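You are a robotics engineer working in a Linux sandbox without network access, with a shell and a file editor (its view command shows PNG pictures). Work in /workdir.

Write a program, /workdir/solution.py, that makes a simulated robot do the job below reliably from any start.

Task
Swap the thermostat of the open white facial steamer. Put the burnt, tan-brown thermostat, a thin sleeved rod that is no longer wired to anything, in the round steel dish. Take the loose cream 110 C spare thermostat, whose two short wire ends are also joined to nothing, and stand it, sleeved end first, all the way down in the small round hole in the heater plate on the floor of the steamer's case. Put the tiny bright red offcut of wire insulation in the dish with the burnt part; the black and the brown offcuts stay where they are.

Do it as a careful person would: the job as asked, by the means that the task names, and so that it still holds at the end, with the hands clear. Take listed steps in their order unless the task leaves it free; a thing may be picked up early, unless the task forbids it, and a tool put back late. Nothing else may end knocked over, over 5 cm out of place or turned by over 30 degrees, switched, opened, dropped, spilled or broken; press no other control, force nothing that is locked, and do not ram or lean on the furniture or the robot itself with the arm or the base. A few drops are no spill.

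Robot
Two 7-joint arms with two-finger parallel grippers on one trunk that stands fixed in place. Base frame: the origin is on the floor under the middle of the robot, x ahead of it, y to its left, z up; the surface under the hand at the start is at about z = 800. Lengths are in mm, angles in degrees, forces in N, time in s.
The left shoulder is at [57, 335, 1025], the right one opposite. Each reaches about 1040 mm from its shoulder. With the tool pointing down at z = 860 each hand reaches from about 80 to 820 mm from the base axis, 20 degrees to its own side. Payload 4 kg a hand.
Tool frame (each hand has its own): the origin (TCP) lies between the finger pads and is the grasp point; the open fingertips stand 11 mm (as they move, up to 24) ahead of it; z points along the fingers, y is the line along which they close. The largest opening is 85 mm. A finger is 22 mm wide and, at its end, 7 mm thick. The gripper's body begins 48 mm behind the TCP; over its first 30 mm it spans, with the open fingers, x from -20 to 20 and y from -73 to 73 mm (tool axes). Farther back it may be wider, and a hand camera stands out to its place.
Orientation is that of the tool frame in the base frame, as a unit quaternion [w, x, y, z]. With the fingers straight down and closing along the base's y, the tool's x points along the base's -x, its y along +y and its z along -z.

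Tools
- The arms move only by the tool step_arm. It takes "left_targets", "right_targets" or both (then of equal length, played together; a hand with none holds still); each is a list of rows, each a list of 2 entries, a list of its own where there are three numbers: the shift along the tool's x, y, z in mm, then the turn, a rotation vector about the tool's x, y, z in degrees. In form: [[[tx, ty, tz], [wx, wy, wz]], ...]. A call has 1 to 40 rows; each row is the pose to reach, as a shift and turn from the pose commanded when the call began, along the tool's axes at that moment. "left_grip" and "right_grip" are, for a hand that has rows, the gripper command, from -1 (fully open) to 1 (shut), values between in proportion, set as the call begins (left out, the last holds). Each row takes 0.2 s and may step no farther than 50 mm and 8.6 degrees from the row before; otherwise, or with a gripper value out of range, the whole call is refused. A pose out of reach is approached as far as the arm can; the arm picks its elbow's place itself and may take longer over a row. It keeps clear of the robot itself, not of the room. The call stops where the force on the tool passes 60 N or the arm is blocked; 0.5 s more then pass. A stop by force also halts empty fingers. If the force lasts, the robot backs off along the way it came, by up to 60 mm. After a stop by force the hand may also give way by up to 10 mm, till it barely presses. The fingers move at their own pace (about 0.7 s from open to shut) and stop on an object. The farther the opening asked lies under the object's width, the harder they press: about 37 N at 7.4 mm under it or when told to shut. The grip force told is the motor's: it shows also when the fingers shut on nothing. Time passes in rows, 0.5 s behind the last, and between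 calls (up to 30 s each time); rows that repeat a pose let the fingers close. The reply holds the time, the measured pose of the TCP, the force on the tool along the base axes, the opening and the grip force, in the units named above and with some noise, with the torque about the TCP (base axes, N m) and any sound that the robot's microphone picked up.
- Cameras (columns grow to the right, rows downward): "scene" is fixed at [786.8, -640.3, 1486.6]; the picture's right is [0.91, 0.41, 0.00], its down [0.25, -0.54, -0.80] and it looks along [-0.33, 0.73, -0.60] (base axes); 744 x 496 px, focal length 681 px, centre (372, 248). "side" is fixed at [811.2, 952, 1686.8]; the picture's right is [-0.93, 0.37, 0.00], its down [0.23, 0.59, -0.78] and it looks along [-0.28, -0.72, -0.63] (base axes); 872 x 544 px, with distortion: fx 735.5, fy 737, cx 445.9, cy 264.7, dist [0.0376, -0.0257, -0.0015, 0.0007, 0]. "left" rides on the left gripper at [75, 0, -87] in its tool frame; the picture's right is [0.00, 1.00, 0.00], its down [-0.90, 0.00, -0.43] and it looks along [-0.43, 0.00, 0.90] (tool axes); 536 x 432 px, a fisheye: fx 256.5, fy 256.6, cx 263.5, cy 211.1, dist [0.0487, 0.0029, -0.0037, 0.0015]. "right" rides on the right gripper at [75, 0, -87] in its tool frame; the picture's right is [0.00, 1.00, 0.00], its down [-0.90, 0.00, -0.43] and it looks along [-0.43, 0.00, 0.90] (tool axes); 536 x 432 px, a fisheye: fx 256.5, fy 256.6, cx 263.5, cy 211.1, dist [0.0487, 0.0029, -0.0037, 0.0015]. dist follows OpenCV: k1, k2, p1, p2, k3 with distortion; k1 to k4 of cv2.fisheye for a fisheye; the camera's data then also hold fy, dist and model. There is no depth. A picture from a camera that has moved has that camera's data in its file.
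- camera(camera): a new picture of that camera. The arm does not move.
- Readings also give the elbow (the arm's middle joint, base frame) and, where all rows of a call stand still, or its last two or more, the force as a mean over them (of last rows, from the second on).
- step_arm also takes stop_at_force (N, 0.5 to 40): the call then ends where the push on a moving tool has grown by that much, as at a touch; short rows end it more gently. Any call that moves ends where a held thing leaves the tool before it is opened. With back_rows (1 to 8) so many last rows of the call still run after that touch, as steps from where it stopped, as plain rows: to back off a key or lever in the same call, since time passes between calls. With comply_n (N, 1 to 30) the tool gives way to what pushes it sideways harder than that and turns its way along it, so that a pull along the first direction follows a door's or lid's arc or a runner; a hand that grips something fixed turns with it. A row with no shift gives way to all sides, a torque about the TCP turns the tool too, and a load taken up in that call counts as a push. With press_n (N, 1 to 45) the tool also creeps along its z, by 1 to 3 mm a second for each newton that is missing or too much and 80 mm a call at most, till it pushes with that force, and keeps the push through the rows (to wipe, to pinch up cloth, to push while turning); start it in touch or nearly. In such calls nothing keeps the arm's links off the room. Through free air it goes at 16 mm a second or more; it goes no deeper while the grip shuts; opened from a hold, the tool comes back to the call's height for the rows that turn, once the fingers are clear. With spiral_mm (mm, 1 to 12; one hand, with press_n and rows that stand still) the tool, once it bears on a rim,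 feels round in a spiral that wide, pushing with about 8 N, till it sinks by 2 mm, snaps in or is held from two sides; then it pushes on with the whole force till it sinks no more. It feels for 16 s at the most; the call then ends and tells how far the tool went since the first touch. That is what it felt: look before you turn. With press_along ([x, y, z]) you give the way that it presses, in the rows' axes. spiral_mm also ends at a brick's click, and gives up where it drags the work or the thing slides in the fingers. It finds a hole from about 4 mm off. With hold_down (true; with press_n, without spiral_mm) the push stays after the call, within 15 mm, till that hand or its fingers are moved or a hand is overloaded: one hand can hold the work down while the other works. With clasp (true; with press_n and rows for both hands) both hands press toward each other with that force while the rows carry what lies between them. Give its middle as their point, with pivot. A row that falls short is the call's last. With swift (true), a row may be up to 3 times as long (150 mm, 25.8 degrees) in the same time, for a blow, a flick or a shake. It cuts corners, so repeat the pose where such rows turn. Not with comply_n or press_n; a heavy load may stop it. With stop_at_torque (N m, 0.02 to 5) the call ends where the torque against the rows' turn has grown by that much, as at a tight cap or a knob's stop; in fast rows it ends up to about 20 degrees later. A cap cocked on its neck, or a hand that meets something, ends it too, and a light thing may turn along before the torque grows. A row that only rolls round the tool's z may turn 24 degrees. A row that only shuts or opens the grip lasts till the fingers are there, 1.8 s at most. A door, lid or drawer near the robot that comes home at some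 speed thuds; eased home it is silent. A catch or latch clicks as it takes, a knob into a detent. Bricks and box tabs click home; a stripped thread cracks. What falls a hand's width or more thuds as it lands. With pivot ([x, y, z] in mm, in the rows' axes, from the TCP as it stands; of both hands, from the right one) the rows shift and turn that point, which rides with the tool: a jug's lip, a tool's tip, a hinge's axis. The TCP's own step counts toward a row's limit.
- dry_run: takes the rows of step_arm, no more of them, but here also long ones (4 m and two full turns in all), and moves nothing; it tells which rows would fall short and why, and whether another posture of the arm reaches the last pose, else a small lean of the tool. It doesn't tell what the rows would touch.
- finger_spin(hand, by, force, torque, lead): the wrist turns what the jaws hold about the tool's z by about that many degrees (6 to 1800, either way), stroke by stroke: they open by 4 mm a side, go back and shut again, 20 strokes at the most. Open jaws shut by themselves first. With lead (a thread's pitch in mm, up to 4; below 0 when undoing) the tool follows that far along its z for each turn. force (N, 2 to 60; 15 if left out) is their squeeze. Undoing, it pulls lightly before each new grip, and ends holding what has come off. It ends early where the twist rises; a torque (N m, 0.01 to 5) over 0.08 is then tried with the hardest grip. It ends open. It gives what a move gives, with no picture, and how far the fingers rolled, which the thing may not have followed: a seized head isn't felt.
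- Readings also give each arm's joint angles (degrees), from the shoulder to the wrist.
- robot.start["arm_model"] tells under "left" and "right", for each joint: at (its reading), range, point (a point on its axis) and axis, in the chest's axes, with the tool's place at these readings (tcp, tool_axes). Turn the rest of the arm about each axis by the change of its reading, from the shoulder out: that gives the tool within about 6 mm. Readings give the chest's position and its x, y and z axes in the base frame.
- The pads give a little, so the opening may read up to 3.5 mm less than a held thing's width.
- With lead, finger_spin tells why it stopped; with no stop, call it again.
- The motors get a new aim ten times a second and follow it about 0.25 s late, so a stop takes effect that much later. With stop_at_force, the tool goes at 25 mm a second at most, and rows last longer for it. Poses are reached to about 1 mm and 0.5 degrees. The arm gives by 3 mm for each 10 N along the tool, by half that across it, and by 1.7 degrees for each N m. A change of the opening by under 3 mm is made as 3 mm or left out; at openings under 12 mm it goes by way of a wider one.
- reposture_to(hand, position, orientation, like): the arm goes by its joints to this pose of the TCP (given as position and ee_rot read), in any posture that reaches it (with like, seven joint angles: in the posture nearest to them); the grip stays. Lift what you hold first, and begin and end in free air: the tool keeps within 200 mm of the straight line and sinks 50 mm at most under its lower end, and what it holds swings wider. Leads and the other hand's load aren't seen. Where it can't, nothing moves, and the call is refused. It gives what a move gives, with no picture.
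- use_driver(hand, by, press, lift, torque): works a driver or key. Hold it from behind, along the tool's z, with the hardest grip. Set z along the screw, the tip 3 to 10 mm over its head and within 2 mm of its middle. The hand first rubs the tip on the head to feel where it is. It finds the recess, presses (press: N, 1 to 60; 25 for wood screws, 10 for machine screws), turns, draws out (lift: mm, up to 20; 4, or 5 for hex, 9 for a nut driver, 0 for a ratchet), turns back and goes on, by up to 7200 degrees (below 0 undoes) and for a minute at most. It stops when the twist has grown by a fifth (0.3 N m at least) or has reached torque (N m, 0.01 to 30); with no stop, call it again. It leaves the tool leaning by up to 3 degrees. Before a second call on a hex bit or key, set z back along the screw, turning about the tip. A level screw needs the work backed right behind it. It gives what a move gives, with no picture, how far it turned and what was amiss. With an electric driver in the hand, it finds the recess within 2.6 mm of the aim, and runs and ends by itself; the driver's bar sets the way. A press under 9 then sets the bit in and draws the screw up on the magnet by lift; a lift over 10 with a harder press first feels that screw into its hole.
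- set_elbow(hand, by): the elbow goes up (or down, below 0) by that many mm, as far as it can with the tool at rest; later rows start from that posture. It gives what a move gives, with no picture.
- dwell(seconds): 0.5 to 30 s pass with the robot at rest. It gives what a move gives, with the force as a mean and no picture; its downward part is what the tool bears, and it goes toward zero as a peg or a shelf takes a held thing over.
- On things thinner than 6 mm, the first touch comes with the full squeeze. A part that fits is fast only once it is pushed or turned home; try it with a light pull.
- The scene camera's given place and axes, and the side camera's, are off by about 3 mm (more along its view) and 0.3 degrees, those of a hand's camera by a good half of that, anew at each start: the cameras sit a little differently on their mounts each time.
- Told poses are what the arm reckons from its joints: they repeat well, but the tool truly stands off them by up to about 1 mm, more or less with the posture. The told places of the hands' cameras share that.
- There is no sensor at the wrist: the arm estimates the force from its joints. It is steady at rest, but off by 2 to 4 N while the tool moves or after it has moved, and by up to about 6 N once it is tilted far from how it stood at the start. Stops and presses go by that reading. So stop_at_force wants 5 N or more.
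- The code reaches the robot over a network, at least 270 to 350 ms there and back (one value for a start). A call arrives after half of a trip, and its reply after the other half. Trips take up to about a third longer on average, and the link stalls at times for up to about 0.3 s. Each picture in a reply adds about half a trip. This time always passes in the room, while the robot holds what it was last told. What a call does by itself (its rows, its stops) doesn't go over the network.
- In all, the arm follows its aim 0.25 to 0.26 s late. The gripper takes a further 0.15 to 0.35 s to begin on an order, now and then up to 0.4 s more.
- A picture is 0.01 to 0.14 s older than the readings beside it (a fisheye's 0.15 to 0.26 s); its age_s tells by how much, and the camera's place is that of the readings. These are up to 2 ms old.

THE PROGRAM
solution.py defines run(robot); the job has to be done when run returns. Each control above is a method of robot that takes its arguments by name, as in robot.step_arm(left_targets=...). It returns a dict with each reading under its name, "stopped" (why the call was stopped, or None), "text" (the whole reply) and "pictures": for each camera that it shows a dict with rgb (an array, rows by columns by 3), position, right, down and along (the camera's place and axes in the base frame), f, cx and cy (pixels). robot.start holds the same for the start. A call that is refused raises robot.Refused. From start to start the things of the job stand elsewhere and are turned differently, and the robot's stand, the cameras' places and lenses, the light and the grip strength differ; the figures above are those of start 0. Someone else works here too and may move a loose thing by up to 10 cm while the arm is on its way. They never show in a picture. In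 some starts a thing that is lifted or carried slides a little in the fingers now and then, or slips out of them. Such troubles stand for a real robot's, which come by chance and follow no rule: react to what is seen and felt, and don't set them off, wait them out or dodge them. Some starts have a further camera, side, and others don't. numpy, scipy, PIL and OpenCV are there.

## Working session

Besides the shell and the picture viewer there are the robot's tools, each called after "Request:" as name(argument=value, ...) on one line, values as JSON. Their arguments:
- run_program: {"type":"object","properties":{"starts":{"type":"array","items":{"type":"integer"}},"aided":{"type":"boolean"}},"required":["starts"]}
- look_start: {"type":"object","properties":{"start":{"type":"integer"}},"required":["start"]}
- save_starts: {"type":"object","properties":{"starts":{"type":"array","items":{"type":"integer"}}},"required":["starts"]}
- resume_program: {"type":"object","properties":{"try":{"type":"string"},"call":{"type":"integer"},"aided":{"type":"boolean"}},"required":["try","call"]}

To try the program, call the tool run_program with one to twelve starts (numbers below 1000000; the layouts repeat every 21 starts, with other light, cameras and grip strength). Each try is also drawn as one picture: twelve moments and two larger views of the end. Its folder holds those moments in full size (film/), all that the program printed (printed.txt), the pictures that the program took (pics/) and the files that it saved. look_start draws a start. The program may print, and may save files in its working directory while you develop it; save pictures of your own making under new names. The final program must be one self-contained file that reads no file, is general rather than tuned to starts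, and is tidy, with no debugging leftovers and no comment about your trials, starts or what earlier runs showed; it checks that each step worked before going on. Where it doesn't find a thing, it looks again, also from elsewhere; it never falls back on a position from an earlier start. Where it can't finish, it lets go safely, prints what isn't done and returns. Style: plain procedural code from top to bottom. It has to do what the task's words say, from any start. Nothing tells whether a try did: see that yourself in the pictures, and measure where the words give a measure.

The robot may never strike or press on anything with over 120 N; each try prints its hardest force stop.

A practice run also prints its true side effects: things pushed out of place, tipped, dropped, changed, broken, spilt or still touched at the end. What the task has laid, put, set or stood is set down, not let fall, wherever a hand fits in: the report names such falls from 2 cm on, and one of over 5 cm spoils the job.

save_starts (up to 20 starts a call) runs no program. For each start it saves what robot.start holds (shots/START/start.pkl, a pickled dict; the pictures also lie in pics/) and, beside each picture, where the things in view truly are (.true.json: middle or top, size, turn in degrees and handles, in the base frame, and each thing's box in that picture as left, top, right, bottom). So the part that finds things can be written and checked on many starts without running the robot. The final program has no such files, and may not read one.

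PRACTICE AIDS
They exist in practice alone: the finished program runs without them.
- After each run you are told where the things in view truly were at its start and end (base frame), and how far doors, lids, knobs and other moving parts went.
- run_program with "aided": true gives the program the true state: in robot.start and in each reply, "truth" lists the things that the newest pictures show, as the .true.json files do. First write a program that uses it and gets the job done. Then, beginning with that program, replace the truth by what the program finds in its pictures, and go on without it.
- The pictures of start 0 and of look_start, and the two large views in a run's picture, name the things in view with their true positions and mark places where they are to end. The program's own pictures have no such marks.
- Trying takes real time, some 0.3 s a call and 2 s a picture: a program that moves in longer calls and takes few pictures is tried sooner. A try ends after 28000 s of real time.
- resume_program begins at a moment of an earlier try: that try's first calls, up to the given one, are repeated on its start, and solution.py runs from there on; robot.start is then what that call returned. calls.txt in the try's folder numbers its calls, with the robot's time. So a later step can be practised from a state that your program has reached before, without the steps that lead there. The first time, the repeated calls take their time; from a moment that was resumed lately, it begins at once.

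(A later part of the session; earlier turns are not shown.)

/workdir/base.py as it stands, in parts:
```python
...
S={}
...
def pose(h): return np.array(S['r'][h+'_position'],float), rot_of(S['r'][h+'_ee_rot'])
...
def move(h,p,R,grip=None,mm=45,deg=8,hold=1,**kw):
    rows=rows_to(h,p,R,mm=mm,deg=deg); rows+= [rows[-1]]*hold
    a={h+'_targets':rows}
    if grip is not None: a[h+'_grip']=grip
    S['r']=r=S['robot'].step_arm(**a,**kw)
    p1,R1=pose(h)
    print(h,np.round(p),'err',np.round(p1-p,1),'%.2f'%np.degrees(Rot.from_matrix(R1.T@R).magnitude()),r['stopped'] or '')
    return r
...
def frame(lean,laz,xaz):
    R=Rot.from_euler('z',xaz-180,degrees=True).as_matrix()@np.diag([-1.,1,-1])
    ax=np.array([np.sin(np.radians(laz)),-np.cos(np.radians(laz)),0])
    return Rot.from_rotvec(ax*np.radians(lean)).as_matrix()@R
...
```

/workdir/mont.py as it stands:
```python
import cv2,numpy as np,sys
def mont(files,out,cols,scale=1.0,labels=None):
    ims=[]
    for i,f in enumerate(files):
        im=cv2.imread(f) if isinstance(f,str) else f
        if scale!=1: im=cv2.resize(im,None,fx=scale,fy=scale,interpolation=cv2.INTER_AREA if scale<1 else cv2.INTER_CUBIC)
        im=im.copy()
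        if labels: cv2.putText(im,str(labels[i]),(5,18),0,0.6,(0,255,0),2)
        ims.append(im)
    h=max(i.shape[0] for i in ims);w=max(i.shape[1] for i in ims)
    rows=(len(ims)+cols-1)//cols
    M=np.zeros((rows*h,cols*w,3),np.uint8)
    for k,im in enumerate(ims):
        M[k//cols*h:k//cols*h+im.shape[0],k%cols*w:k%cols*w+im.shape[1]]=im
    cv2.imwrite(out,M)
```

Request:
run_program(starts=[0], aided=true)

```text
start 0: the program ran to its end; ended at 62 s after 41 calls; force stops 0; side effects: none; picture: runs/004_start0/film.png
truly, at the start (base frame, mm): burnt thermostat middle [769.0, 220.0, 809.0], turned -90.0 degrees; steel parts dish middle [405.0, 110.0, 821.0], turned -123.0 degrees; spare thermostat middle [480.0, -181.0, 804.0], turned 0.0 degrees; heater hole top [723.0, -40.0, 819.0], turned -90.0 degrees; heat knob middle [595.0, -74.0, 889.0], turned to 35.0 degrees (shut -35.0, open 35.0); steamer power switch middle [592.0, -19.0, 884.0], turned to -25.0 degrees (shut -25.0, open 25.0); white switch lead middle [655.0, 13.0, 900.0]; wired thermostat middle [646.0, -82.0, 844.0], turned 177.0 degrees; thermostat lead middle [664.0, -54.0, 861.0]; thermostat lead middle [649.0, -30.0, 842.0]; red wire splice middle [705.0, -48.0, 882.0], turned 106.0 degrees; white lamp lead middle [669.0, 26.0, 881.0]; brown wire splice middle [669.0, -35.0, 842.0], turned 16.0 degrees; red wire middle [696.0, -10.0, 884.0]; facial steamer middle [695.0, -57.0, 875.0], turned -90.0 degrees; brown wire middle [669.0, 5.0, 851.0]
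truly, at the end (base frame, mm): burnt thermostat middle [769.0, 220.0, 809.0], turned -90.0 degrees; steel parts dish middle [405.0, 110.0, 821.0], turned -123.0 degrees; spare thermostat middle [480.0, -181.0, 804.0], turned 0.0 degrees; heater hole top [723.0, -40.0, 819.0], turned -90.0 degrees; insulation offcut middle [500.0, -50.0, 802.0], turned -90.0 degrees; heat knob middle [595.0, -74.0, 889.0], turned to 35.0 degrees (shut -35.0, open 35.0); steamer power switch middle [592.0, -19.0, 884.0], turned to -25.0 degrees (shut -25.0, open 25.0); wired thermostat middle [646.0, -82.0, 844.0], turned 177.0 degrees; thermostat lead middle [664.0, -54.0, 861.0]; front strap screw middle [671.0, -98.0, 860.0], turned to 0.0 degrees (shut 0.0, open 540.0); thermostat lead middle [649.0, -30.0, 842.0]; white switch lead middle [655.0, 13.0, 900.0]; arm set screw middle [691.0, -91.0, 886.0], turned to 0.0 degrees (shut 0.0, open 540.0); brown wire splice middle [669.0, -35.0, 842.0], turned 16.0 degrees; facial steamer middle [695.0, -57.0, 875.0], turned -90.0 degrees; red wire splice middle [705.0, -48.0, 882.0], turned 106.0 degrees
truly, parts that move: heat knob turns from -35 (shut) to 35 (open) degrees: 35 at the start, 35 to 35 on the way, 35 at the end; steamer power switch turns from -25 (shut) to 25 (open) degrees: -25 at the start, -25 to -25 on the way, -25 at the end; arm set screw turns from 0 (shut) to 540 (open) degrees: 0 at the start, 0 to 0 on the way, 0 at the end; rear strap screw turns from 0 (shut) to 540 (open) degrees: 0 at the start, 0 to 0 on the way, 0 at the end; corner plate screw turns from 0 (shut) to 540 (open) degrees: 0 at the start, 0 to 0 on the way, 0 at the end; front strap screw turns from 0 (shut) to 540 (open) degrees: 0 at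 the start, 0 to 0 on the way, 0 at the end; nose plate screw turns from 0 (shut) to 540 (open) degrees: 0 at the start, 0 to 0 on the way, 0 at the end; steam nozzle turns from 0 (shut) to 90 (open) degrees: -0 at the start, -0 to -0 on the way, -0 at the end
left [ 400  450 1100] err [-0.6  0.5 -0.5] 0.11 
right [ 520 -100 1050] err [ 0.1 -0.2  0. ] 0.12 
right [ 650  -40 1020] err [0.1 0.5 0.8] 0.12 
right [699. -40. 989.] err [ 0.  -0.3 -1. ] 0.18 
right [729. -40. 989.] err [-0.2 -0.2 -0.5] 0.23 
right [669. -40. 989.] err [-0.4  0.3 -0.2] 0.12 
right [709. -80. 989.] err [ 0.1 -0.7  0.1] 0.31 
right [709.  -0. 989.] err [0.3 1.  0.6] 0.29 
right [ 709. -130.  989.] err [-0.2 -0.3  0. ] 0.26 
right [709. -60. 969.] err [ 0.3  0.3 -0.5] 0.36 
right [749. -60. 979.] err [-0.4 -0.4  0.1] 0.51 
right [ 659.  -60. 1089.] err [0.9 0.4 0.3] 0.17 
right [ 664. -148. 1031.] err [-0.1 -0.4  0.7] 0.18 
right [ 692.  -59. 1018.] err [-0.1  0.6 -0.8] 0.41 
right [ 727.   -5. 1017.] err [-0.  -0.5  0.3] 0.19 
right [ 723  -40 1000] err [ 0.2 -0.2  0.4] 0.31 
right [ 520 -100 1050] err [ 0.2 -0.4  0.7] 0.13 
right [ 500 -100  950] err [-0.4 -0.4 -0.5] 0.20 
left [500 200 950] err [ 0.3 -0.5 -0.1] 0.19 
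right [ 500 -100  950] err [ 0.2 -0.3 -0.3] 0.30 
right [ 500 -100  950] err [0.  0.2 0.6] 0.47
```

```bash
cd /workdir; cat > vis.py <<'E'
import numpy as np, cv2, pickle, json
from mont import mont
def load(f):
    if f.endswith('.pkl'): return pickle.load(open(f,'rb'))
    d=json.load(open(f[:-4]+'.json')); d={k:(np.array(v) if isinstance(v,list) else v) for k,v in d.items()}
    d['rgb']=cv2.imread(f[:-4]+'.png')[:,:,::-1].copy(); return d
def axes(p): return np.array([p['right'],p['down'],p['along']],float)
def proj(p,X):
    X=np.asarray(X,float); c=(X-p['position'])@axes(p).T
    x,y,z=c[...,0],c[...,1],c[...,2]
    fy=p.get('fy',p['f'])
    if p.get('model')=='fisheye':
        r=np.hypot(x,y)+1e-9; t=np.arctan2(r,z); k=p['dist']; t2=t*t
        s=t*(1+t2*(k[0]+t2*(k[1]+t2*(k[2]+t2*k[3]))))/r
        return np.stack([p['cx']+p['f']*x*s,p['cy']+fy*y*s],-1)
    x=x/z;y=y/z
    if p.get('model')=='radial':
        k1,k2,p1,p2,k3=p['dist']; r2=x*x+y*y; g=1+r2*(k1+r2*(k2+r2*k3))
        x,y=x*g+2*p1*x*y+p2*(r2+2*x*x),y*g+p1*(r2+2*y*y)+2*p2*x*y
    return np.stack([p['cx']+p['f']*x,p['cy']+fy*y],-1)
def ray(p,uv):
    uv=np.asarray(uv,float); x=(uv[...,0]-p['cx'])/p['f']; y=(uv[...,1]-p['cy'])/p.get('fy',p['f'])
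    if p.get('model')=='fisheye':
        d=np.hypot(x,y)+1e-9; t=d.copy(); k=p['dist']
        for _ in range(12):
            t2=t*t; t=d/(1+t2*(k[0]+t2*(k[1]+t2*(k[2]+t2*k[3]))))
        c=np.stack([x/d*np.sin(t),y/d*np.sin(t),np.cos(t)],-1)
    else:
        if p.get('model')=='radial':
            k1,k2,p1,p2,k3=p['dist'];x0,y0=x,y
            for _ in range(8):
                r2=x*x+y*y; g=1+r2*(k1+r2*(k2+r2*k3))
                x,y=(x0-2*p1*x*y-p2*(r2+2*x*x))/g,(y0-p1*(r2+2*y*y)-2*p2*x*y)/g
        c=np.stack([x,y,np.ones_like(x)],-1); c/=np.linalg.norm(c,axis=-1,keepdims=True)
    return c@axes(p)
def onz(p,uv,z):
    d=ray(p,uv); return p['position']+d*((z-p['position'][2])/d[...,2])[...,None]
def ortho(p,c,half,z,res):
    """top view: image right = +y, image down = +x"""
    g=np.arange(-half,half+1e-6,res)
    X,Y=np.meshgrid(c[0]+g,c[1]+g,indexing='ij')
    uv=proj(p,np.stack([X,Y,np.full_like(X,z)],-1)).astype(np.float32)
    return cv2.remap(p['rgb'],uv[...,0],uv[...,1],cv2.INTER_CUBIC)
def bgr(a,g=1.0): return (255*(a[:,:,::-1]/255.)**g).astype(np.uint8)
def tri(ps,uvs):
    A=np.zeros((3,3));b=np.zeros(3)
    for p,uv in zip(ps,uvs):
        d=ray(p,uv);M=np.eye(3)-np.outer(d,d);A+=M;b+=M@p['position']
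    return np.linalg.solve(A,b)
E
python3 -c "
from vis import *
d='runs/004_start0/'
ims=[bgr(load(d+f'a{k}.pkl')['rgb'],0.7) for k in (6,8)]
mont(ims,'v/a.png',2,1.8)
ims=[bgr(ortho(load(d+f'a{k}.pkl'),(723,-40),60,819,0.3),0.55) for k in range(12)]
mont(ims,'v/b.png',4,1,list(range(12)))
"
```

```text
(no output)
```

View /workdir/v/a.png

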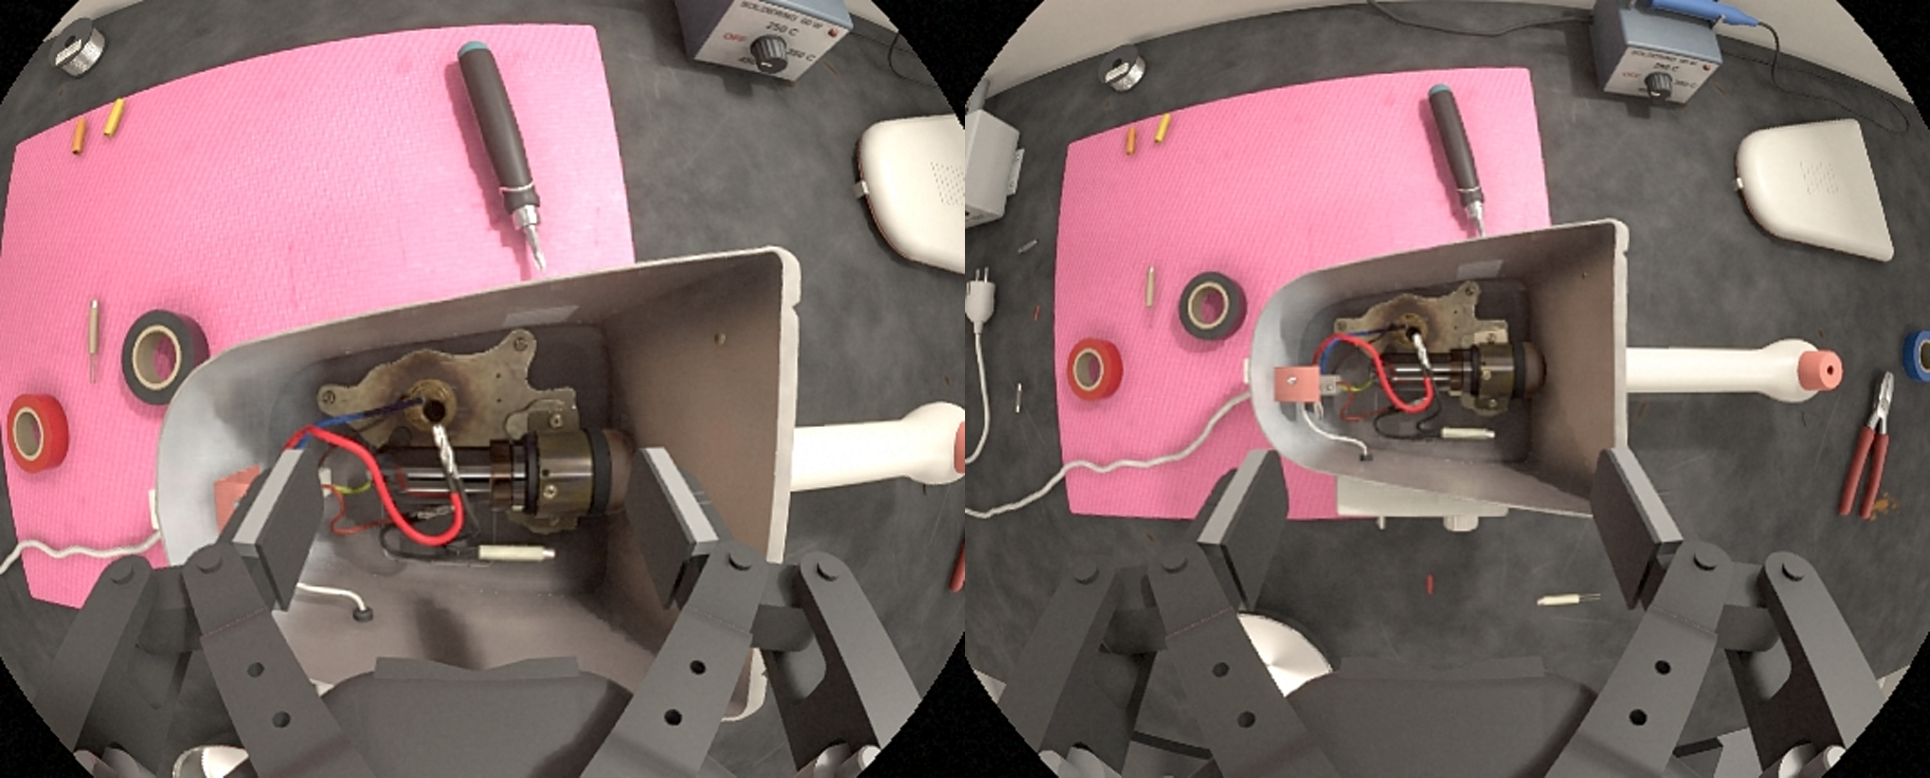

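View /workdir/v/b.png

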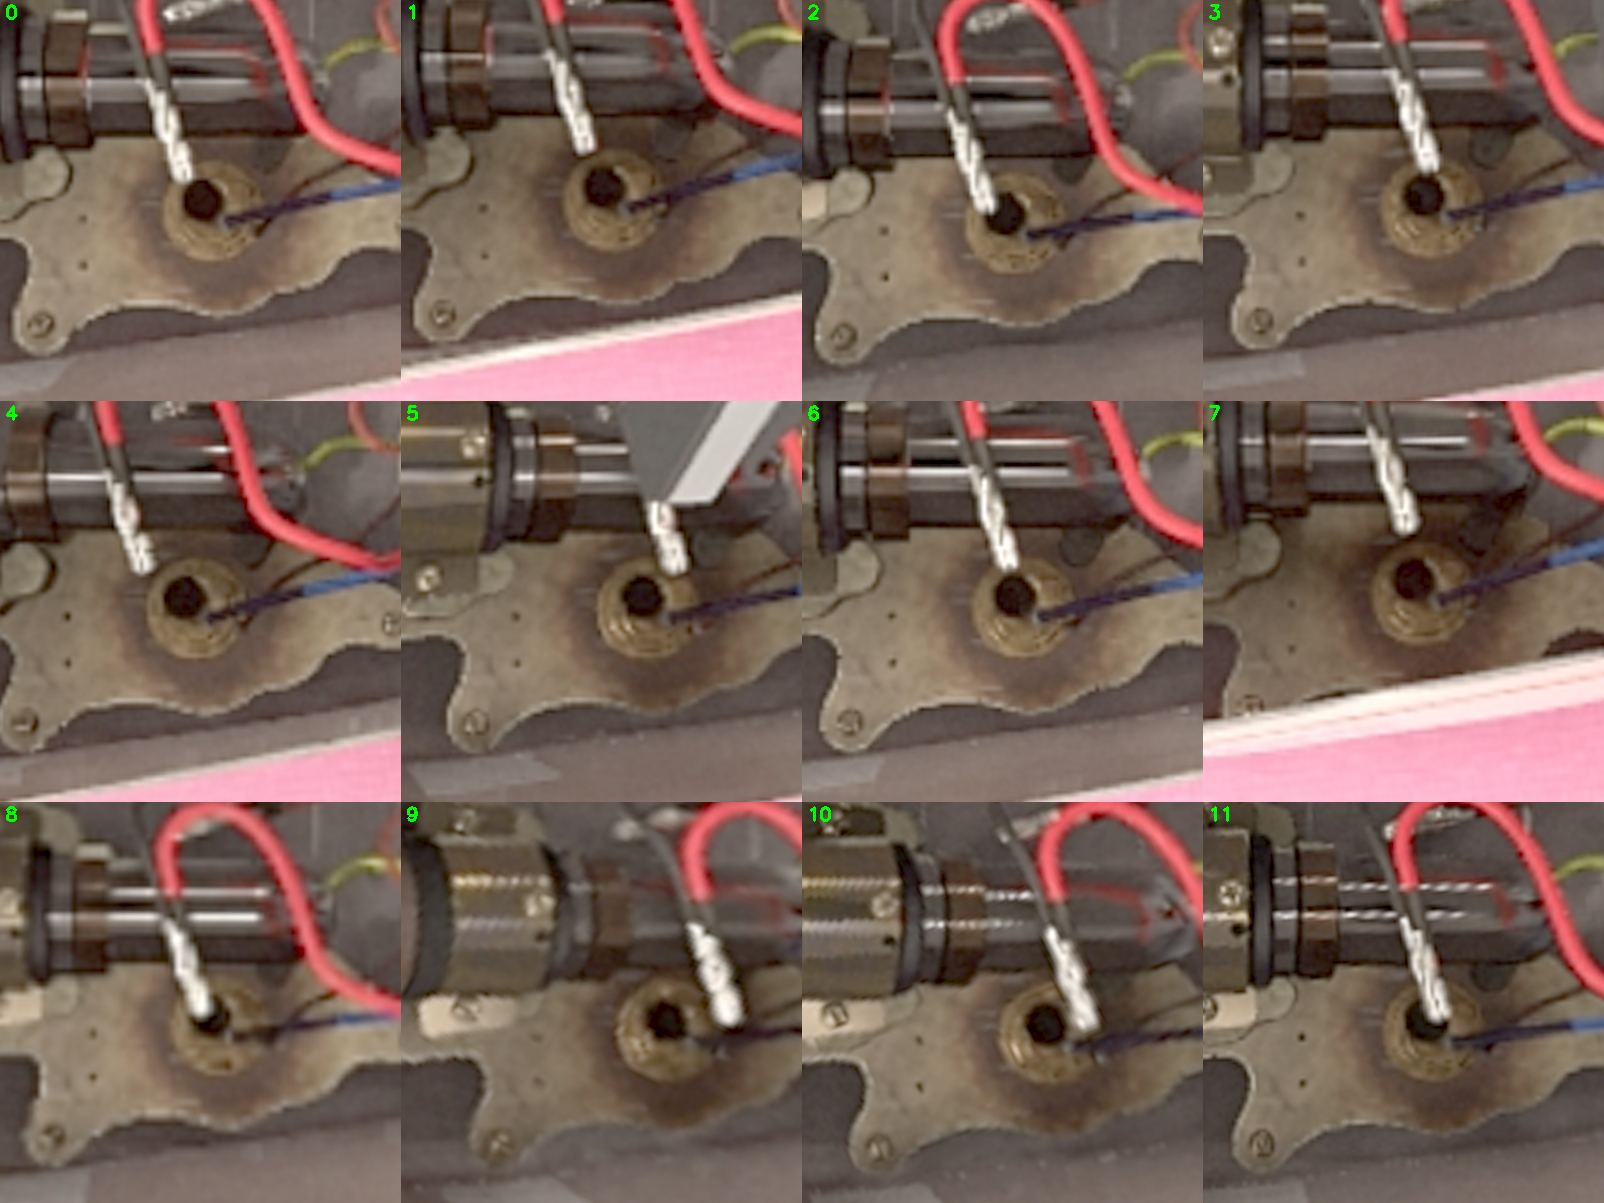

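```bash
cd /workdir; cat > t1.py <<'E'
from vis import *
d='runs/004_start0/'
P=[load(d+f'a{k}.pkl') for k in range(12)]
def tri_o(obs,z=819,c=(723,-40),half=60,res=0.3):
    ps=[];uv=[]
    for k,(u,v) in obs.items():
        u-=401*(k%4); v-=401*(k//4)
        ps.append(P[k]);uv.append(proj(P[k],[c[0]-half+v*res,c[1]-half+u*res,z]))
    X=tri(ps,uv); return X.round(1),[np.round(np.linalg.norm(proj(p,X)-w),1) for p,w in zip(ps,uv)]
print('hole',tri_o({0:(201,200),1:(603,187),3:(1423,196),4:(183,597),5:(641,596),6:(1013,596),7:(1413,579),9:(666,1020),10:(1045,1023)}))
print('splice tip',tri_o({0:(184,180),1:(589,151),3:(1432,169),4:(144,573),5:(676,573),6:(1008,570),7:(1408,532),9:(732,1023),10:(1087,1030)}))
print('screw',tri_o({0:(40,325),1:(441,315),2:(841,337),3:(1261,321),4:(24,723),5:(477,722),6:(849,723),9:(497,1144),10:(878,1150)}))
print('blue end',tri_o({0:(228,220),1:(629,208),3:(1450,215),4:(210,619),6:(1040,618),7:(1438,602)}))
ims=[bgr(ortho(P[k],(695,-57),135,945,0.5),0.7) for k in (0,1,8,3,4,9)]
for im in ims:
    for g in range(600,830,20): cv2.line(im,(0,int((g-560)*2)),(8,int((g-560)*2)),(0,255,0),1);cv2.putText(im,str(g),(9,int((g-560)*2)+4),0,0.35,(0,255,0),1)
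    for g in range(-180,80,20): cv2.line(im,(int((g+192)*2),0),(int((g+192)*2),8),(0,255,0),1);cv2.putText(im,str(g),(int((g+192)*2)-10,18),0,0.35,(0,255,0),1)
mont(ims,'v/a.png',3)
mont([bgr(load(d+f)['rgb'],0.7) for f in('g0.pkl','g1.pkl','g2.pkl')]+[bgr(load(d+f)['rgb'],0.7)[:432,200:736] for f in('b1.pkl','b2.pkl','b3.pkl')],'v/b.png',3)
E
python3 t1.py
```

```text
hole (array([724.1, -39.8, 852.3]), [np.float64(0.2), np.float64(0.3), np.float64(0.4), np.float64(0.1), np.float64(0.4), np.float64(0.2), np.float64(0.0), np.float64(0.3), np.float64(0.8)])
splice tip (array([720.7, -43.6, 885.6]), [np.float64(0.7), np.float64(0.7), np.float64(1.1), np.float64(0.1), np.float64(0.6), np.float64(0.5), np.float64(0.6), np.float64(0.4), np.float64(1.1)])
screw (array([757.7, -83.1, 848.9]), [np.float64(0.5), np.float64(0.1), np.float64(0.4), np.float64(0.8), np.float64(0.2), np.float64(0.5), np.float64(0.4), np.float64(0.7), np.float64(1.6)])
blue end (array([729.5, -32.6, 851.4]), [np.float64(0.3), np.float64(0.1), np.float64(0.7), np.float64(0.3), np.float64(0.2), np.float64(0.7)])
```

View /workdir/v/a.png

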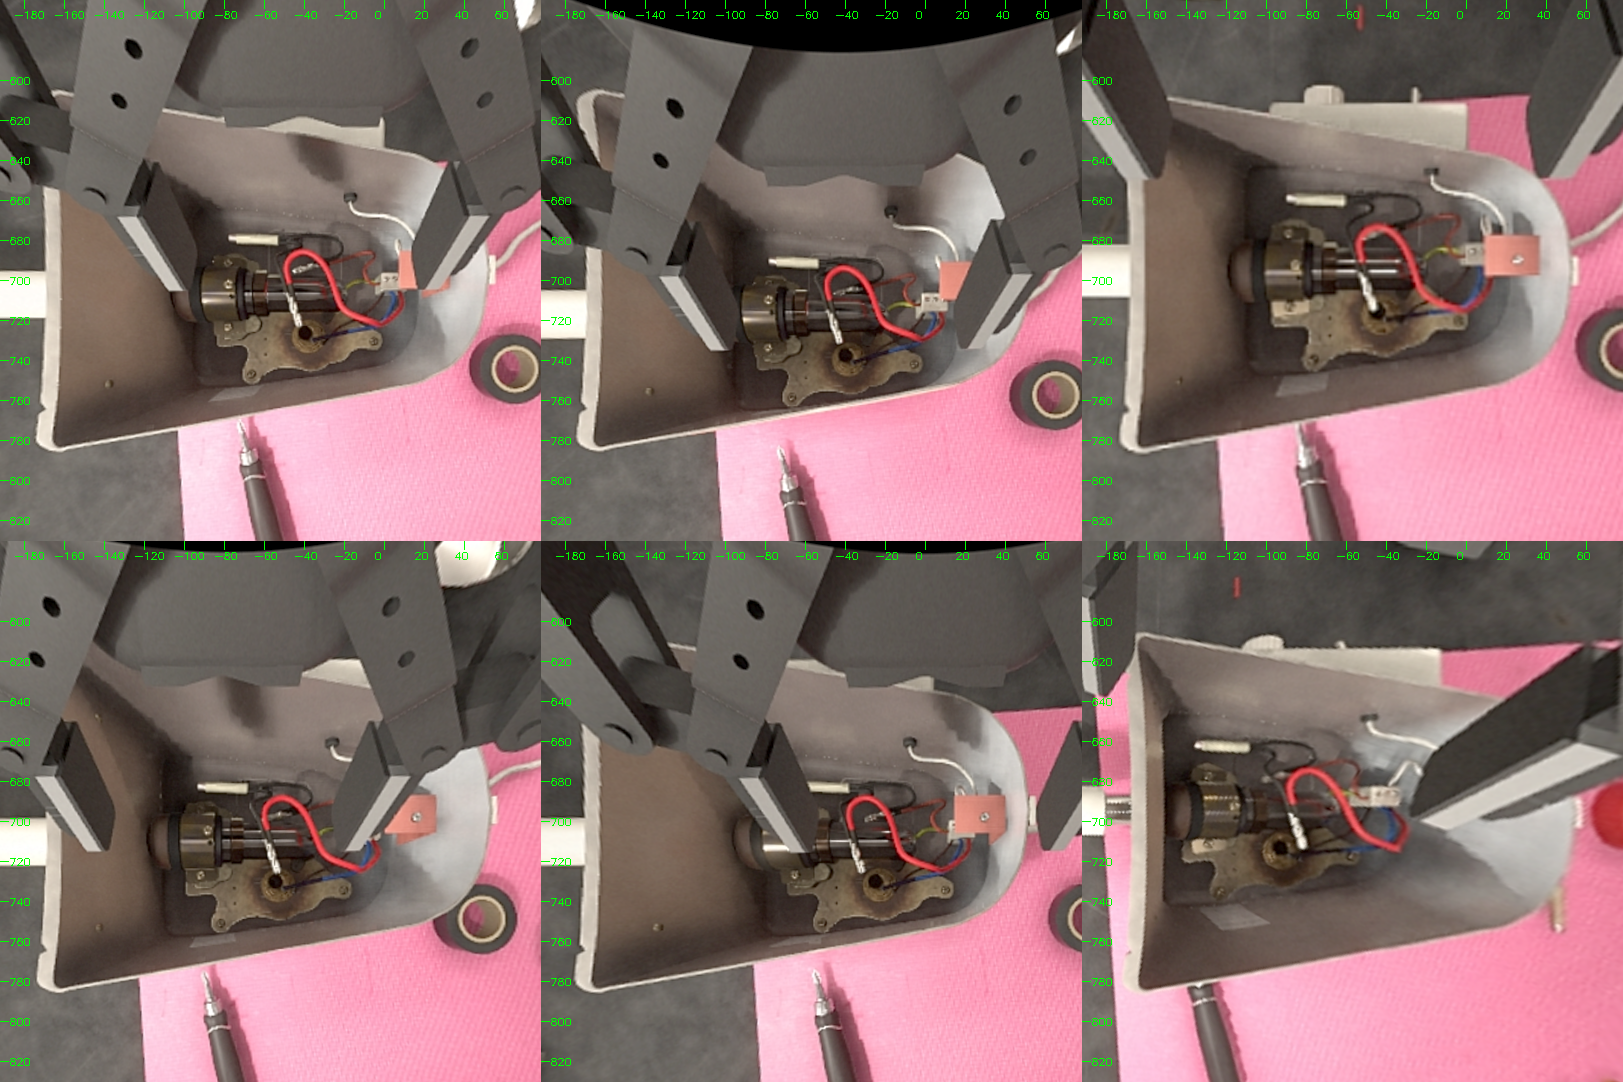

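View /workdir/v/b.png

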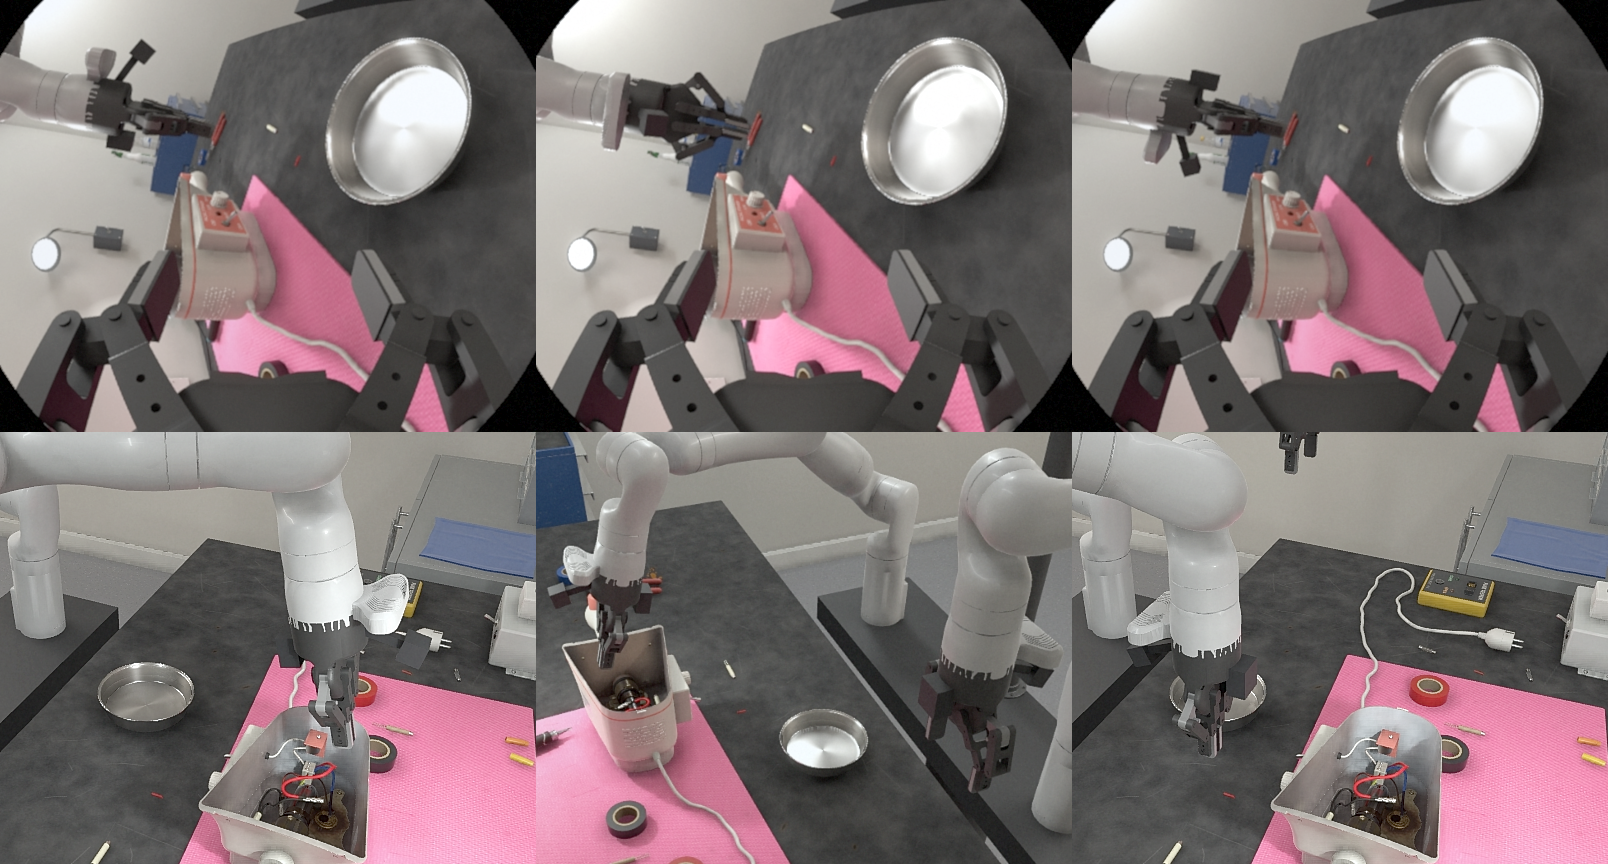

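```bash
cd /workdir
cat >> base.py <<'E'
def G(w): return float(np.clip(1-2*w/85,-1,1))
def truth(*names):
    for t in S['r'].get('truth',[]):
        if any(n in t['name'] for n in names): print('   T',t['name'],t.get('centre'),t.get('yaw'),t.get('tilt'),t.get('foot_top_z'))
def grip(h,g,n=1):
    S['r']=r=S['robot'].step_arm(**{h+'_targets':[[[0,0,0],[0,0,0]]]*n,h+'_grip':g})
    print(h,'grip',r[h+'_opening'],r[h+'_gripper_force'],r['stopped'] or '',r[h+'_ft_force'])
def extra():
    print('   |',[l for l in S['r']['text'].split('\n') if not any(l.startswith(k) for k in('time','left_','right_','chest'))])
def see(c,name,*names):
    r=S['robot'].camera(camera=c); d=dict(r['pictures'][c]); d['reading']={k:v for k,v in S['r'].items() if k not in('pictures',)}; d['truth']=r.get('truth')
    pickle.dump(d,open(name+'.pkl','wb'))
    for t in r.get('truth',[]):
        if any(n in t['name'] for n in names): print('   T',t['name'],t.get('centre'),t.get('yaw'),t.get('tilt'),t.get('foot_top_z'))
E
cat > body.py <<'E'
def run(robot):
    S['robot']=robot; S['r']=robot.start
    move('right',[400,-420,1080],frame(0,0,90))
    move('left',[450,100,1050],frame(0,0,270),grip=G(24))
    move('left',[480,-162,900],frame(0,0,270),hold=2); see('left','p0')
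    move('left',[480,-162,835],frame(0,0,270),hold=2); see('left','p1')
    move('left',[480,-162,815],frame(0,0,270),mm=2,stop_at_force=6); extra(); print(S['r']['left_position'],S['r']['left_ft_force'])
    p,R=pose('left'); move('left',p+[0,0,1.5],R); print(S['r']['left_position'],S['r']['left_ft_force'])
    grip('left',1); see('left','p2','spare')
    pL,RL=pose('left')
    tip=RL.T@(np.array([480,-150,803.5])-pL); d=RL.T@np.array([0,1.,0])
    move('left',[480,-162,900],frame(0,0,270)); see('left','p3','spare')
    RL=frame(45,-90,270); pL=np.array([450,-50,920.])
    move('left',pL,RL,hold=2)
    pL,RL=pose('left'); T=pL+RL@tip; D=RL@d; print('tip',T,D)
    Ri=frame(10,0,0)
    ax=np.cross([0,0,-1],D); Rw=Rot.from_rotvec(ax/np.linalg.norm(ax)*np.arccos(-D[2])).as_matrix()
    RR=Rw@Ri
    pR=T-D*30-RR[:,2]*24
    move('right',pR-D*150,RR,grip=G(26)); extra()
    move('right',pR-D*40,RR,hold=2); extra(); see('right','h0'); see('left','h1')
    move('right',pR,RR,mm=5,hold=2,stop_at_force=8); extra(); see('right','h2'); see('left','h3'); see('scene','h4')
    grip('right',1); extra()
    grip('left',G(26)); extra()
    pR,RR=pose('right'); tipR=RR.T@(T-pR); print('tipR',tipR)
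    move('left',pL-RL[:,2]*40,RL); see('right','h5','spare'); see('left','h6')
    move('left',[420,250,1050],frame(0,0,270))
    move('right',[520,-100,1060],frame(20,10,10))
    R=frame(20,10,10); move('right',np.array([735,-35,975])-R@tipR,R)
    R=frame(10,10,10); move('right',np.array([733,-35,920])-R@tipR,R,hold=2); see('right','i0','spare','splice')
    move('right',np.array([733,-35,870])-R@tipR,R,mm=5,hold=2,stop_at_force=8); see('right','i1','spare','splice')
    move('right',np.array([723,-40,857])-R@tipR,R,mm=3,hold=2,stop_at_force=8); see('right','i2','spare','splice'); see('scene','i2s','spare','splice')
    for z in (845,835,826):
        move('right',np.array([723,-40,z])-R@tipR,R,mm=2,hold=2,stop_at_force=8); print(S['r']['right_ft_force']); see('right',f'i{z}','spare','splice')
    see('scene','i3s','spare','splice')
    grip('right',G(15)); see('right','j0','spare','splice')
    p,R=pose('right'); move('right',p+[0,0,70],R,mm=8); see('right','j1','spare','splice')
    move('right',[715,-40,980],frame(25,0,0),grip=-1,hold=3); see('right','j2','spare','splice')
E
cat base.py body.py > solution.py
```

```text
(no output)
```

Request:
run_program(starts=[0], aided=true)

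```text
start 0: the program ran to its end; ended at 72 s after 49 calls; force stops 0; side effects: none; picture: runs/005_start0/film.png
truly, at the start (base frame, mm): burnt thermostat middle [769.0, 220.0, 809.0], turned -90.0 degrees; steel parts dish middle [405.0, 110.0, 821.0], turned -123.0 degrees; spare thermostat middle [480.0, -181.0, 804.0], turned 0.0 degrees; heater hole top [723.0, -40.0, 819.0], turned -90.0 degrees; heat knob middle [595.0, -74.0, 889.0], turned to 35.0 degrees (shut -35.0, open 35.0); steamer power switch middle [592.0, -19.0, 884.0], turned to -25.0 degrees (shut -25.0, open 25.0); white switch lead middle [655.0, 13.0, 900.0]; wired thermostat middle [646.0, -82.0, 844.0], turned 177.0 degrees; thermostat lead middle [664.0, -54.0, 861.0]; thermostat lead middle [649.0, -30.0, 842.0]; red wire splice middle [705.0, -48.0, 882.0], turned 106.0 degrees; white lamp lead middle [669.0, 26.0, 881.0]; brown wire splice middle [669.0, -35.0, 842.0], turned 16.0 degrees; red wire middle [696.0, -10.0, 884.0]; facial steamer middle [695.0, -57.0, 875.0], turned -90.0 degrees; brown wire middle [669.0, 5.0, 851.0]
truly, at the end (base frame, mm): burnt thermostat middle [769.0, 220.0, 809.0], turned -90.0 degrees; steel parts dish middle [405.0, 110.0, 821.0], turned -123.0 degrees; spare thermostat middle [723.0, -41.0, 850.0], turned -3.0 degrees; heater hole top [722.0, -40.0, 819.0], turned -90.0 degrees; red wire splice middle [712.0, -44.0, 880.0], turned 117.0 degrees; red wire middle [699.0, -10.0, 885.0]; arm set screw middle [690.0, -91.0, 886.0], turned to 0.0 degrees (shut 0.0, open 540.0); white switch lead middle [653.0, 13.0, 900.0]; blue wire middle [709.0, 15.0, 871.0]; thermostat lead middle [672.0, -57.0, 862.0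]; heater wire middle [711.0, -1.0, 857.0]; white lamp lead middle [667.0, 27.0, 881.0]; rear strap screw middle [718.0, -98.0, 860.0], turned to 0.0 degrees (shut 0.0, open 540.0); facial steamer middle [694.0, -57.0, 875.0], turned -90.0 degrees; brown wire middle [667.0, 3.0, 852.0]; brown wire splice middle [673.0, -35.0, 842.0], turned 26.0 degrees
truly, parts that move: heat knob turns from -35 (shut) to 35 (open) degrees: 35 at the start, 35 to 35 on the way, 35 at the end; steamer power switch turns from -25 (shut) to 25 (open) degrees: -25 at the start, -25 to -25 on the way, -25 at the end; steam nozzle turns from 0 (shut) to 90 (open) degrees: -0 at the start, -0 to -0 on the way, -0 at the end; arm set screw turns from 0 (shut) to 540 (open) degrees: 0 at the start, 0 to 0 on the way, 0 at the end; rear strap screw turns from 0 (shut) to 540 (open) degrees: 0 at the start, 0 to 0 on the way, 0 at the end
 wire splice [705.0, -48.0, 882.0] 106.0 90 [880.0, 884.0]
right [729. -36. 924.] err [-0.2 -0.6  0.9] 0.33 
   T spare thermostat [732.0, -36.0, 902.0] 10.0 0 [871.0, 933.0]
   T red wire splice [705.0, -48.0, 882.0] 106.0 90 [880.0, 884.0]
   T brown wire splice [669.0, -35.0, 842.0] 16.0 90 [840.0, 844.0]
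right [719. -41. 911.] err [-0.1  0.3 -0.4] 0.21 
   T spare thermostat [723.0, -40.0, 887.0] 10.0 0 [856.0, 918.0]
   T red wire splice [705.0, -48.0, 882.0] 105.0 91 [880.0, 885.0]
   T brown wire splice [669.0, -35.0, 842.0] 16.0 90 [840.0, 844.0]
   T spare thermostat [723.0, -40.0, 887.0] 10.0 0 [856.0, 918.0]
   T red wire splice [705.0, -48.0, 882.0] 105.0 91 [880.0, 885.0]
   T brown wire splice [669.0, -35.0, 842.0] 16.0 90 [840.0, 844.0]
right [719. -41. 899.] err [0.7 0.3 0.2] 0.21 
[2.6, 0.5, 2.1]
   T spare thermostat [723.0, -40.0, 876.0] 10.0 0 [845.0, 907.0]
   T red wire splice [706.0, -48.0, 877.0] 104.0 132 [865.0, 890.0]
   T brown wire splice [666.0, -38.0, 856.0] 15.0 81 [851.0, 862.0]
right [719. -41. 889.] err [ 0.2 -0.2  0.2] 0.34 
[4.3, 0.1, 0.9]
   T spare thermostat [723.0, -40.0, 866.0] 10.0 0 [835.0, 897.0]
   T red wire splice [711.0, -48.0, 862.0] 112.0 150 [846.0, 877.0]
   T brown wire splice [675.0, -43.0, 857.0] 32.0 90 [853.0, 860.0]
right [719. -41. 880.] err [ 0.8 -0.6  0.3] 0.52 
[4.1, 0.9, 2.2]
   T spare thermostat [723.0, -40.0, 857.0] 9.0 0 [826.0, 888.0]
   T red wire splice [710.0, -45.0, 859.0] 112.0 146 [844.0, 874.0]
   T brown wire splice [674.0, -43.0, 858.0] 33.0 92 [854.0, 862.0]
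   T spare thermostat [723.0, -40.0, 857.0] 9.0 0 [826.0, 888.0]
   T red wire splice [710.0, -45.0, 859.0] 112.0 146 [844.0, 874.0]
   T brown wire splice [674.0, -43.0, 858.0] 33.0 92 [854.0, 862.0]
right grip 15.2 0.3  [4.2, 1.1, 2.6]
   T spare thermostat [723.0, -40.0, 850.0] 9.0 0 [819.0, 881.0]
   T red wire splice [711.0, -41.0, 861.0] 101.0 143 [846.0, 875.0]
   T brown wire splice [673.0, -40.0, 857.0] 29.0 87 [852.0, 861.0]
right [719. -41. 950.] err [-1.   0.6 -0.8] 0.16 
   T spare thermostat [723.0, -41.0, 850.0] -3.0 5 [819.0, 881.0]
   T red wire splice [712.0, -44.0, 880.0] 117.0 96 [877.0, 884.0]
   T brown wire splice [673.0, -35.0, 842.0] 26.0 91 [840.0, 845.0]
right [715 -40 980] err [-0.1 -0.2  0.5] 0.12 
   T spare thermostat [723.0, -41.0, 850.0] -3.0 5 [819.0, 881.0]
   T red wire splice [712.0, -44.0, 880.0] 117.0 96 [877.0, 884.0]
   T brown wire splice [673.0, -35.0, 842.0] 26.0 91 [840.0, 845.0]
```

```bash
cd /workdir; head -42 runs/005_start0/printed.txt | cut -c1-260; python3 -c "
from vis import *
d='runs/005_start0/'
n=['p1','p3','h0','h1','h3','h4','h5','h6','i0','i2','i826','j2']
mont([bgr(load(d+f+'.pkl')['rgb'],0.75)[:432,:536] for f in n],'v/a.png',3,1,n)
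"
```

```text
right [ 400 -420 1080] err [-0.3 -0.3  0.5] 0.16 
left [ 450  100 1050] err [0.3 0.  0.1] 0.11 
left [ 480 -162  900] err [ 0.   0.  -0.5] 0.26 
left [ 480 -162  835] err [-0.3  0.6  0. ] 0.16 
left [ 480 -162  815] err [ 0.1 -0.1  8.9] 0.16 stopped in row 10 (left hand): the force on the tool changed by as much as was asked; the commanded pose now lies on the row's line, as far along as the tool got
   | ["left joints allow a turn about the tool's z of: [160.0, -230.0]", "stopped in row 10 (left hand): the force on the tool changed by as much as was asked; the commanded pose now lies on the row's line, as far along as the tool got"]
[480.1, -162.1, 823.9] [-0.1, 0.1, 0.3]
left [ 480. -162.  825.] err [-0.3  0.  -0.4] 0.00 
[479.8, -162.1, 825.0] [-0.2, -0.4, -0.8]
left grip 6.8 36.7  [0.1, -0.2, -0.9]
   T spare thermostat [480.0, -181.0, 804.0] 0.0 90 [800.0, 807.0]
left [ 480 -162  900] err [-0.4  0.   0.1] 0.30 
   T spare thermostat [480.0, -181.0, 879.0] 0.0 90 [875.0, 883.0]
left [450. -50. 920.] err [0.3 0.4 0.6] 0.33 
tip [450.50832153 -56.19684973 896.82736498] [ 0.00261254  0.70860394 -0.70560161]
right [ 446. -200. 1041.] err [-0.7 -0.3 -0.2] 0.28 
   | ["right joints allow a turn about the tool's z of: [210.0, -140.0]"]
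right [ 446. -123.  963.] err [0.4 0.3 0. ] 0.39 
   | ["right joints allow a turn about the tool's z of: [220.0, -260.0]"]
right [446. -94. 935.] err [-0.2 -0.5 -0.1] 0.28 
   | ["right joints allow a turn about the tool's z of: [230.0, -260.0]"]
right grip 6.8 36.6  [0.7, 1.0, -0.3]
   | ["right joints allow a turn about the tool's z of: [230.0, -260.0]"]
left grip 26.0 0.0  [0.5, 0.0, -0.7]
   | ["left joints allow a turn about the tool's z of: [170.0, -300.0]"]
tipR [-5.01866372  0.09919481 53.89044877]
left [450. -21. 949.] err [-0.2  0.6  0.3] 0.44 
   T spare thermostat [450.0, -78.0, 919.0] 0.0 45 [894.0, 943.0]
left [ 420  250 1050] err [ 2.4 -0.8  1. ] 0.61 
right [ 520 -100 1060] err [ 0.4  0.2 -0.3] 0.58 
right [ 721.  -37. 1027.] err [ 0.2  0.1 -0.6] 0.38 
right [729. -36. 974.] err [0.1 0.3 0.3] 0.30 
   T spare thermostat [733.0, -35.0, 951.0] 10.0 0 [920.0, 982.0]
   T red wire splice [705.0, -48.0, 882.0] 106.0 90 [880.0, 884.0]
right [729. -36. 924.] err [-0.2 -0.6  0.9] 0.33 
   T spare thermostat [732.0, -36.0, 902.0] 10.0 0 [871.0, 933.0]
   T red wire splice [705.0, -48.0, 882.0] 106.0 90 [880.0, 884.0]
   T brown wire splice [669.0, -35.0, 842.0] 16.0 90 [840.0, 844.0]
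right [719. -41. 911.] err [-0.1  0.3 -0.4] 0.21 
   T spare thermostat [723.0, -40.0, 887.0] 10.0 0 [856.0, 918.0]
   T red wire splice [705.0, -48.0, 882.0] 105.0 91 [880.0, 885.0]
   T brown wire splice [669.0, -35.0, 842.0] 16.0 90 [840.0, 844.0]
```

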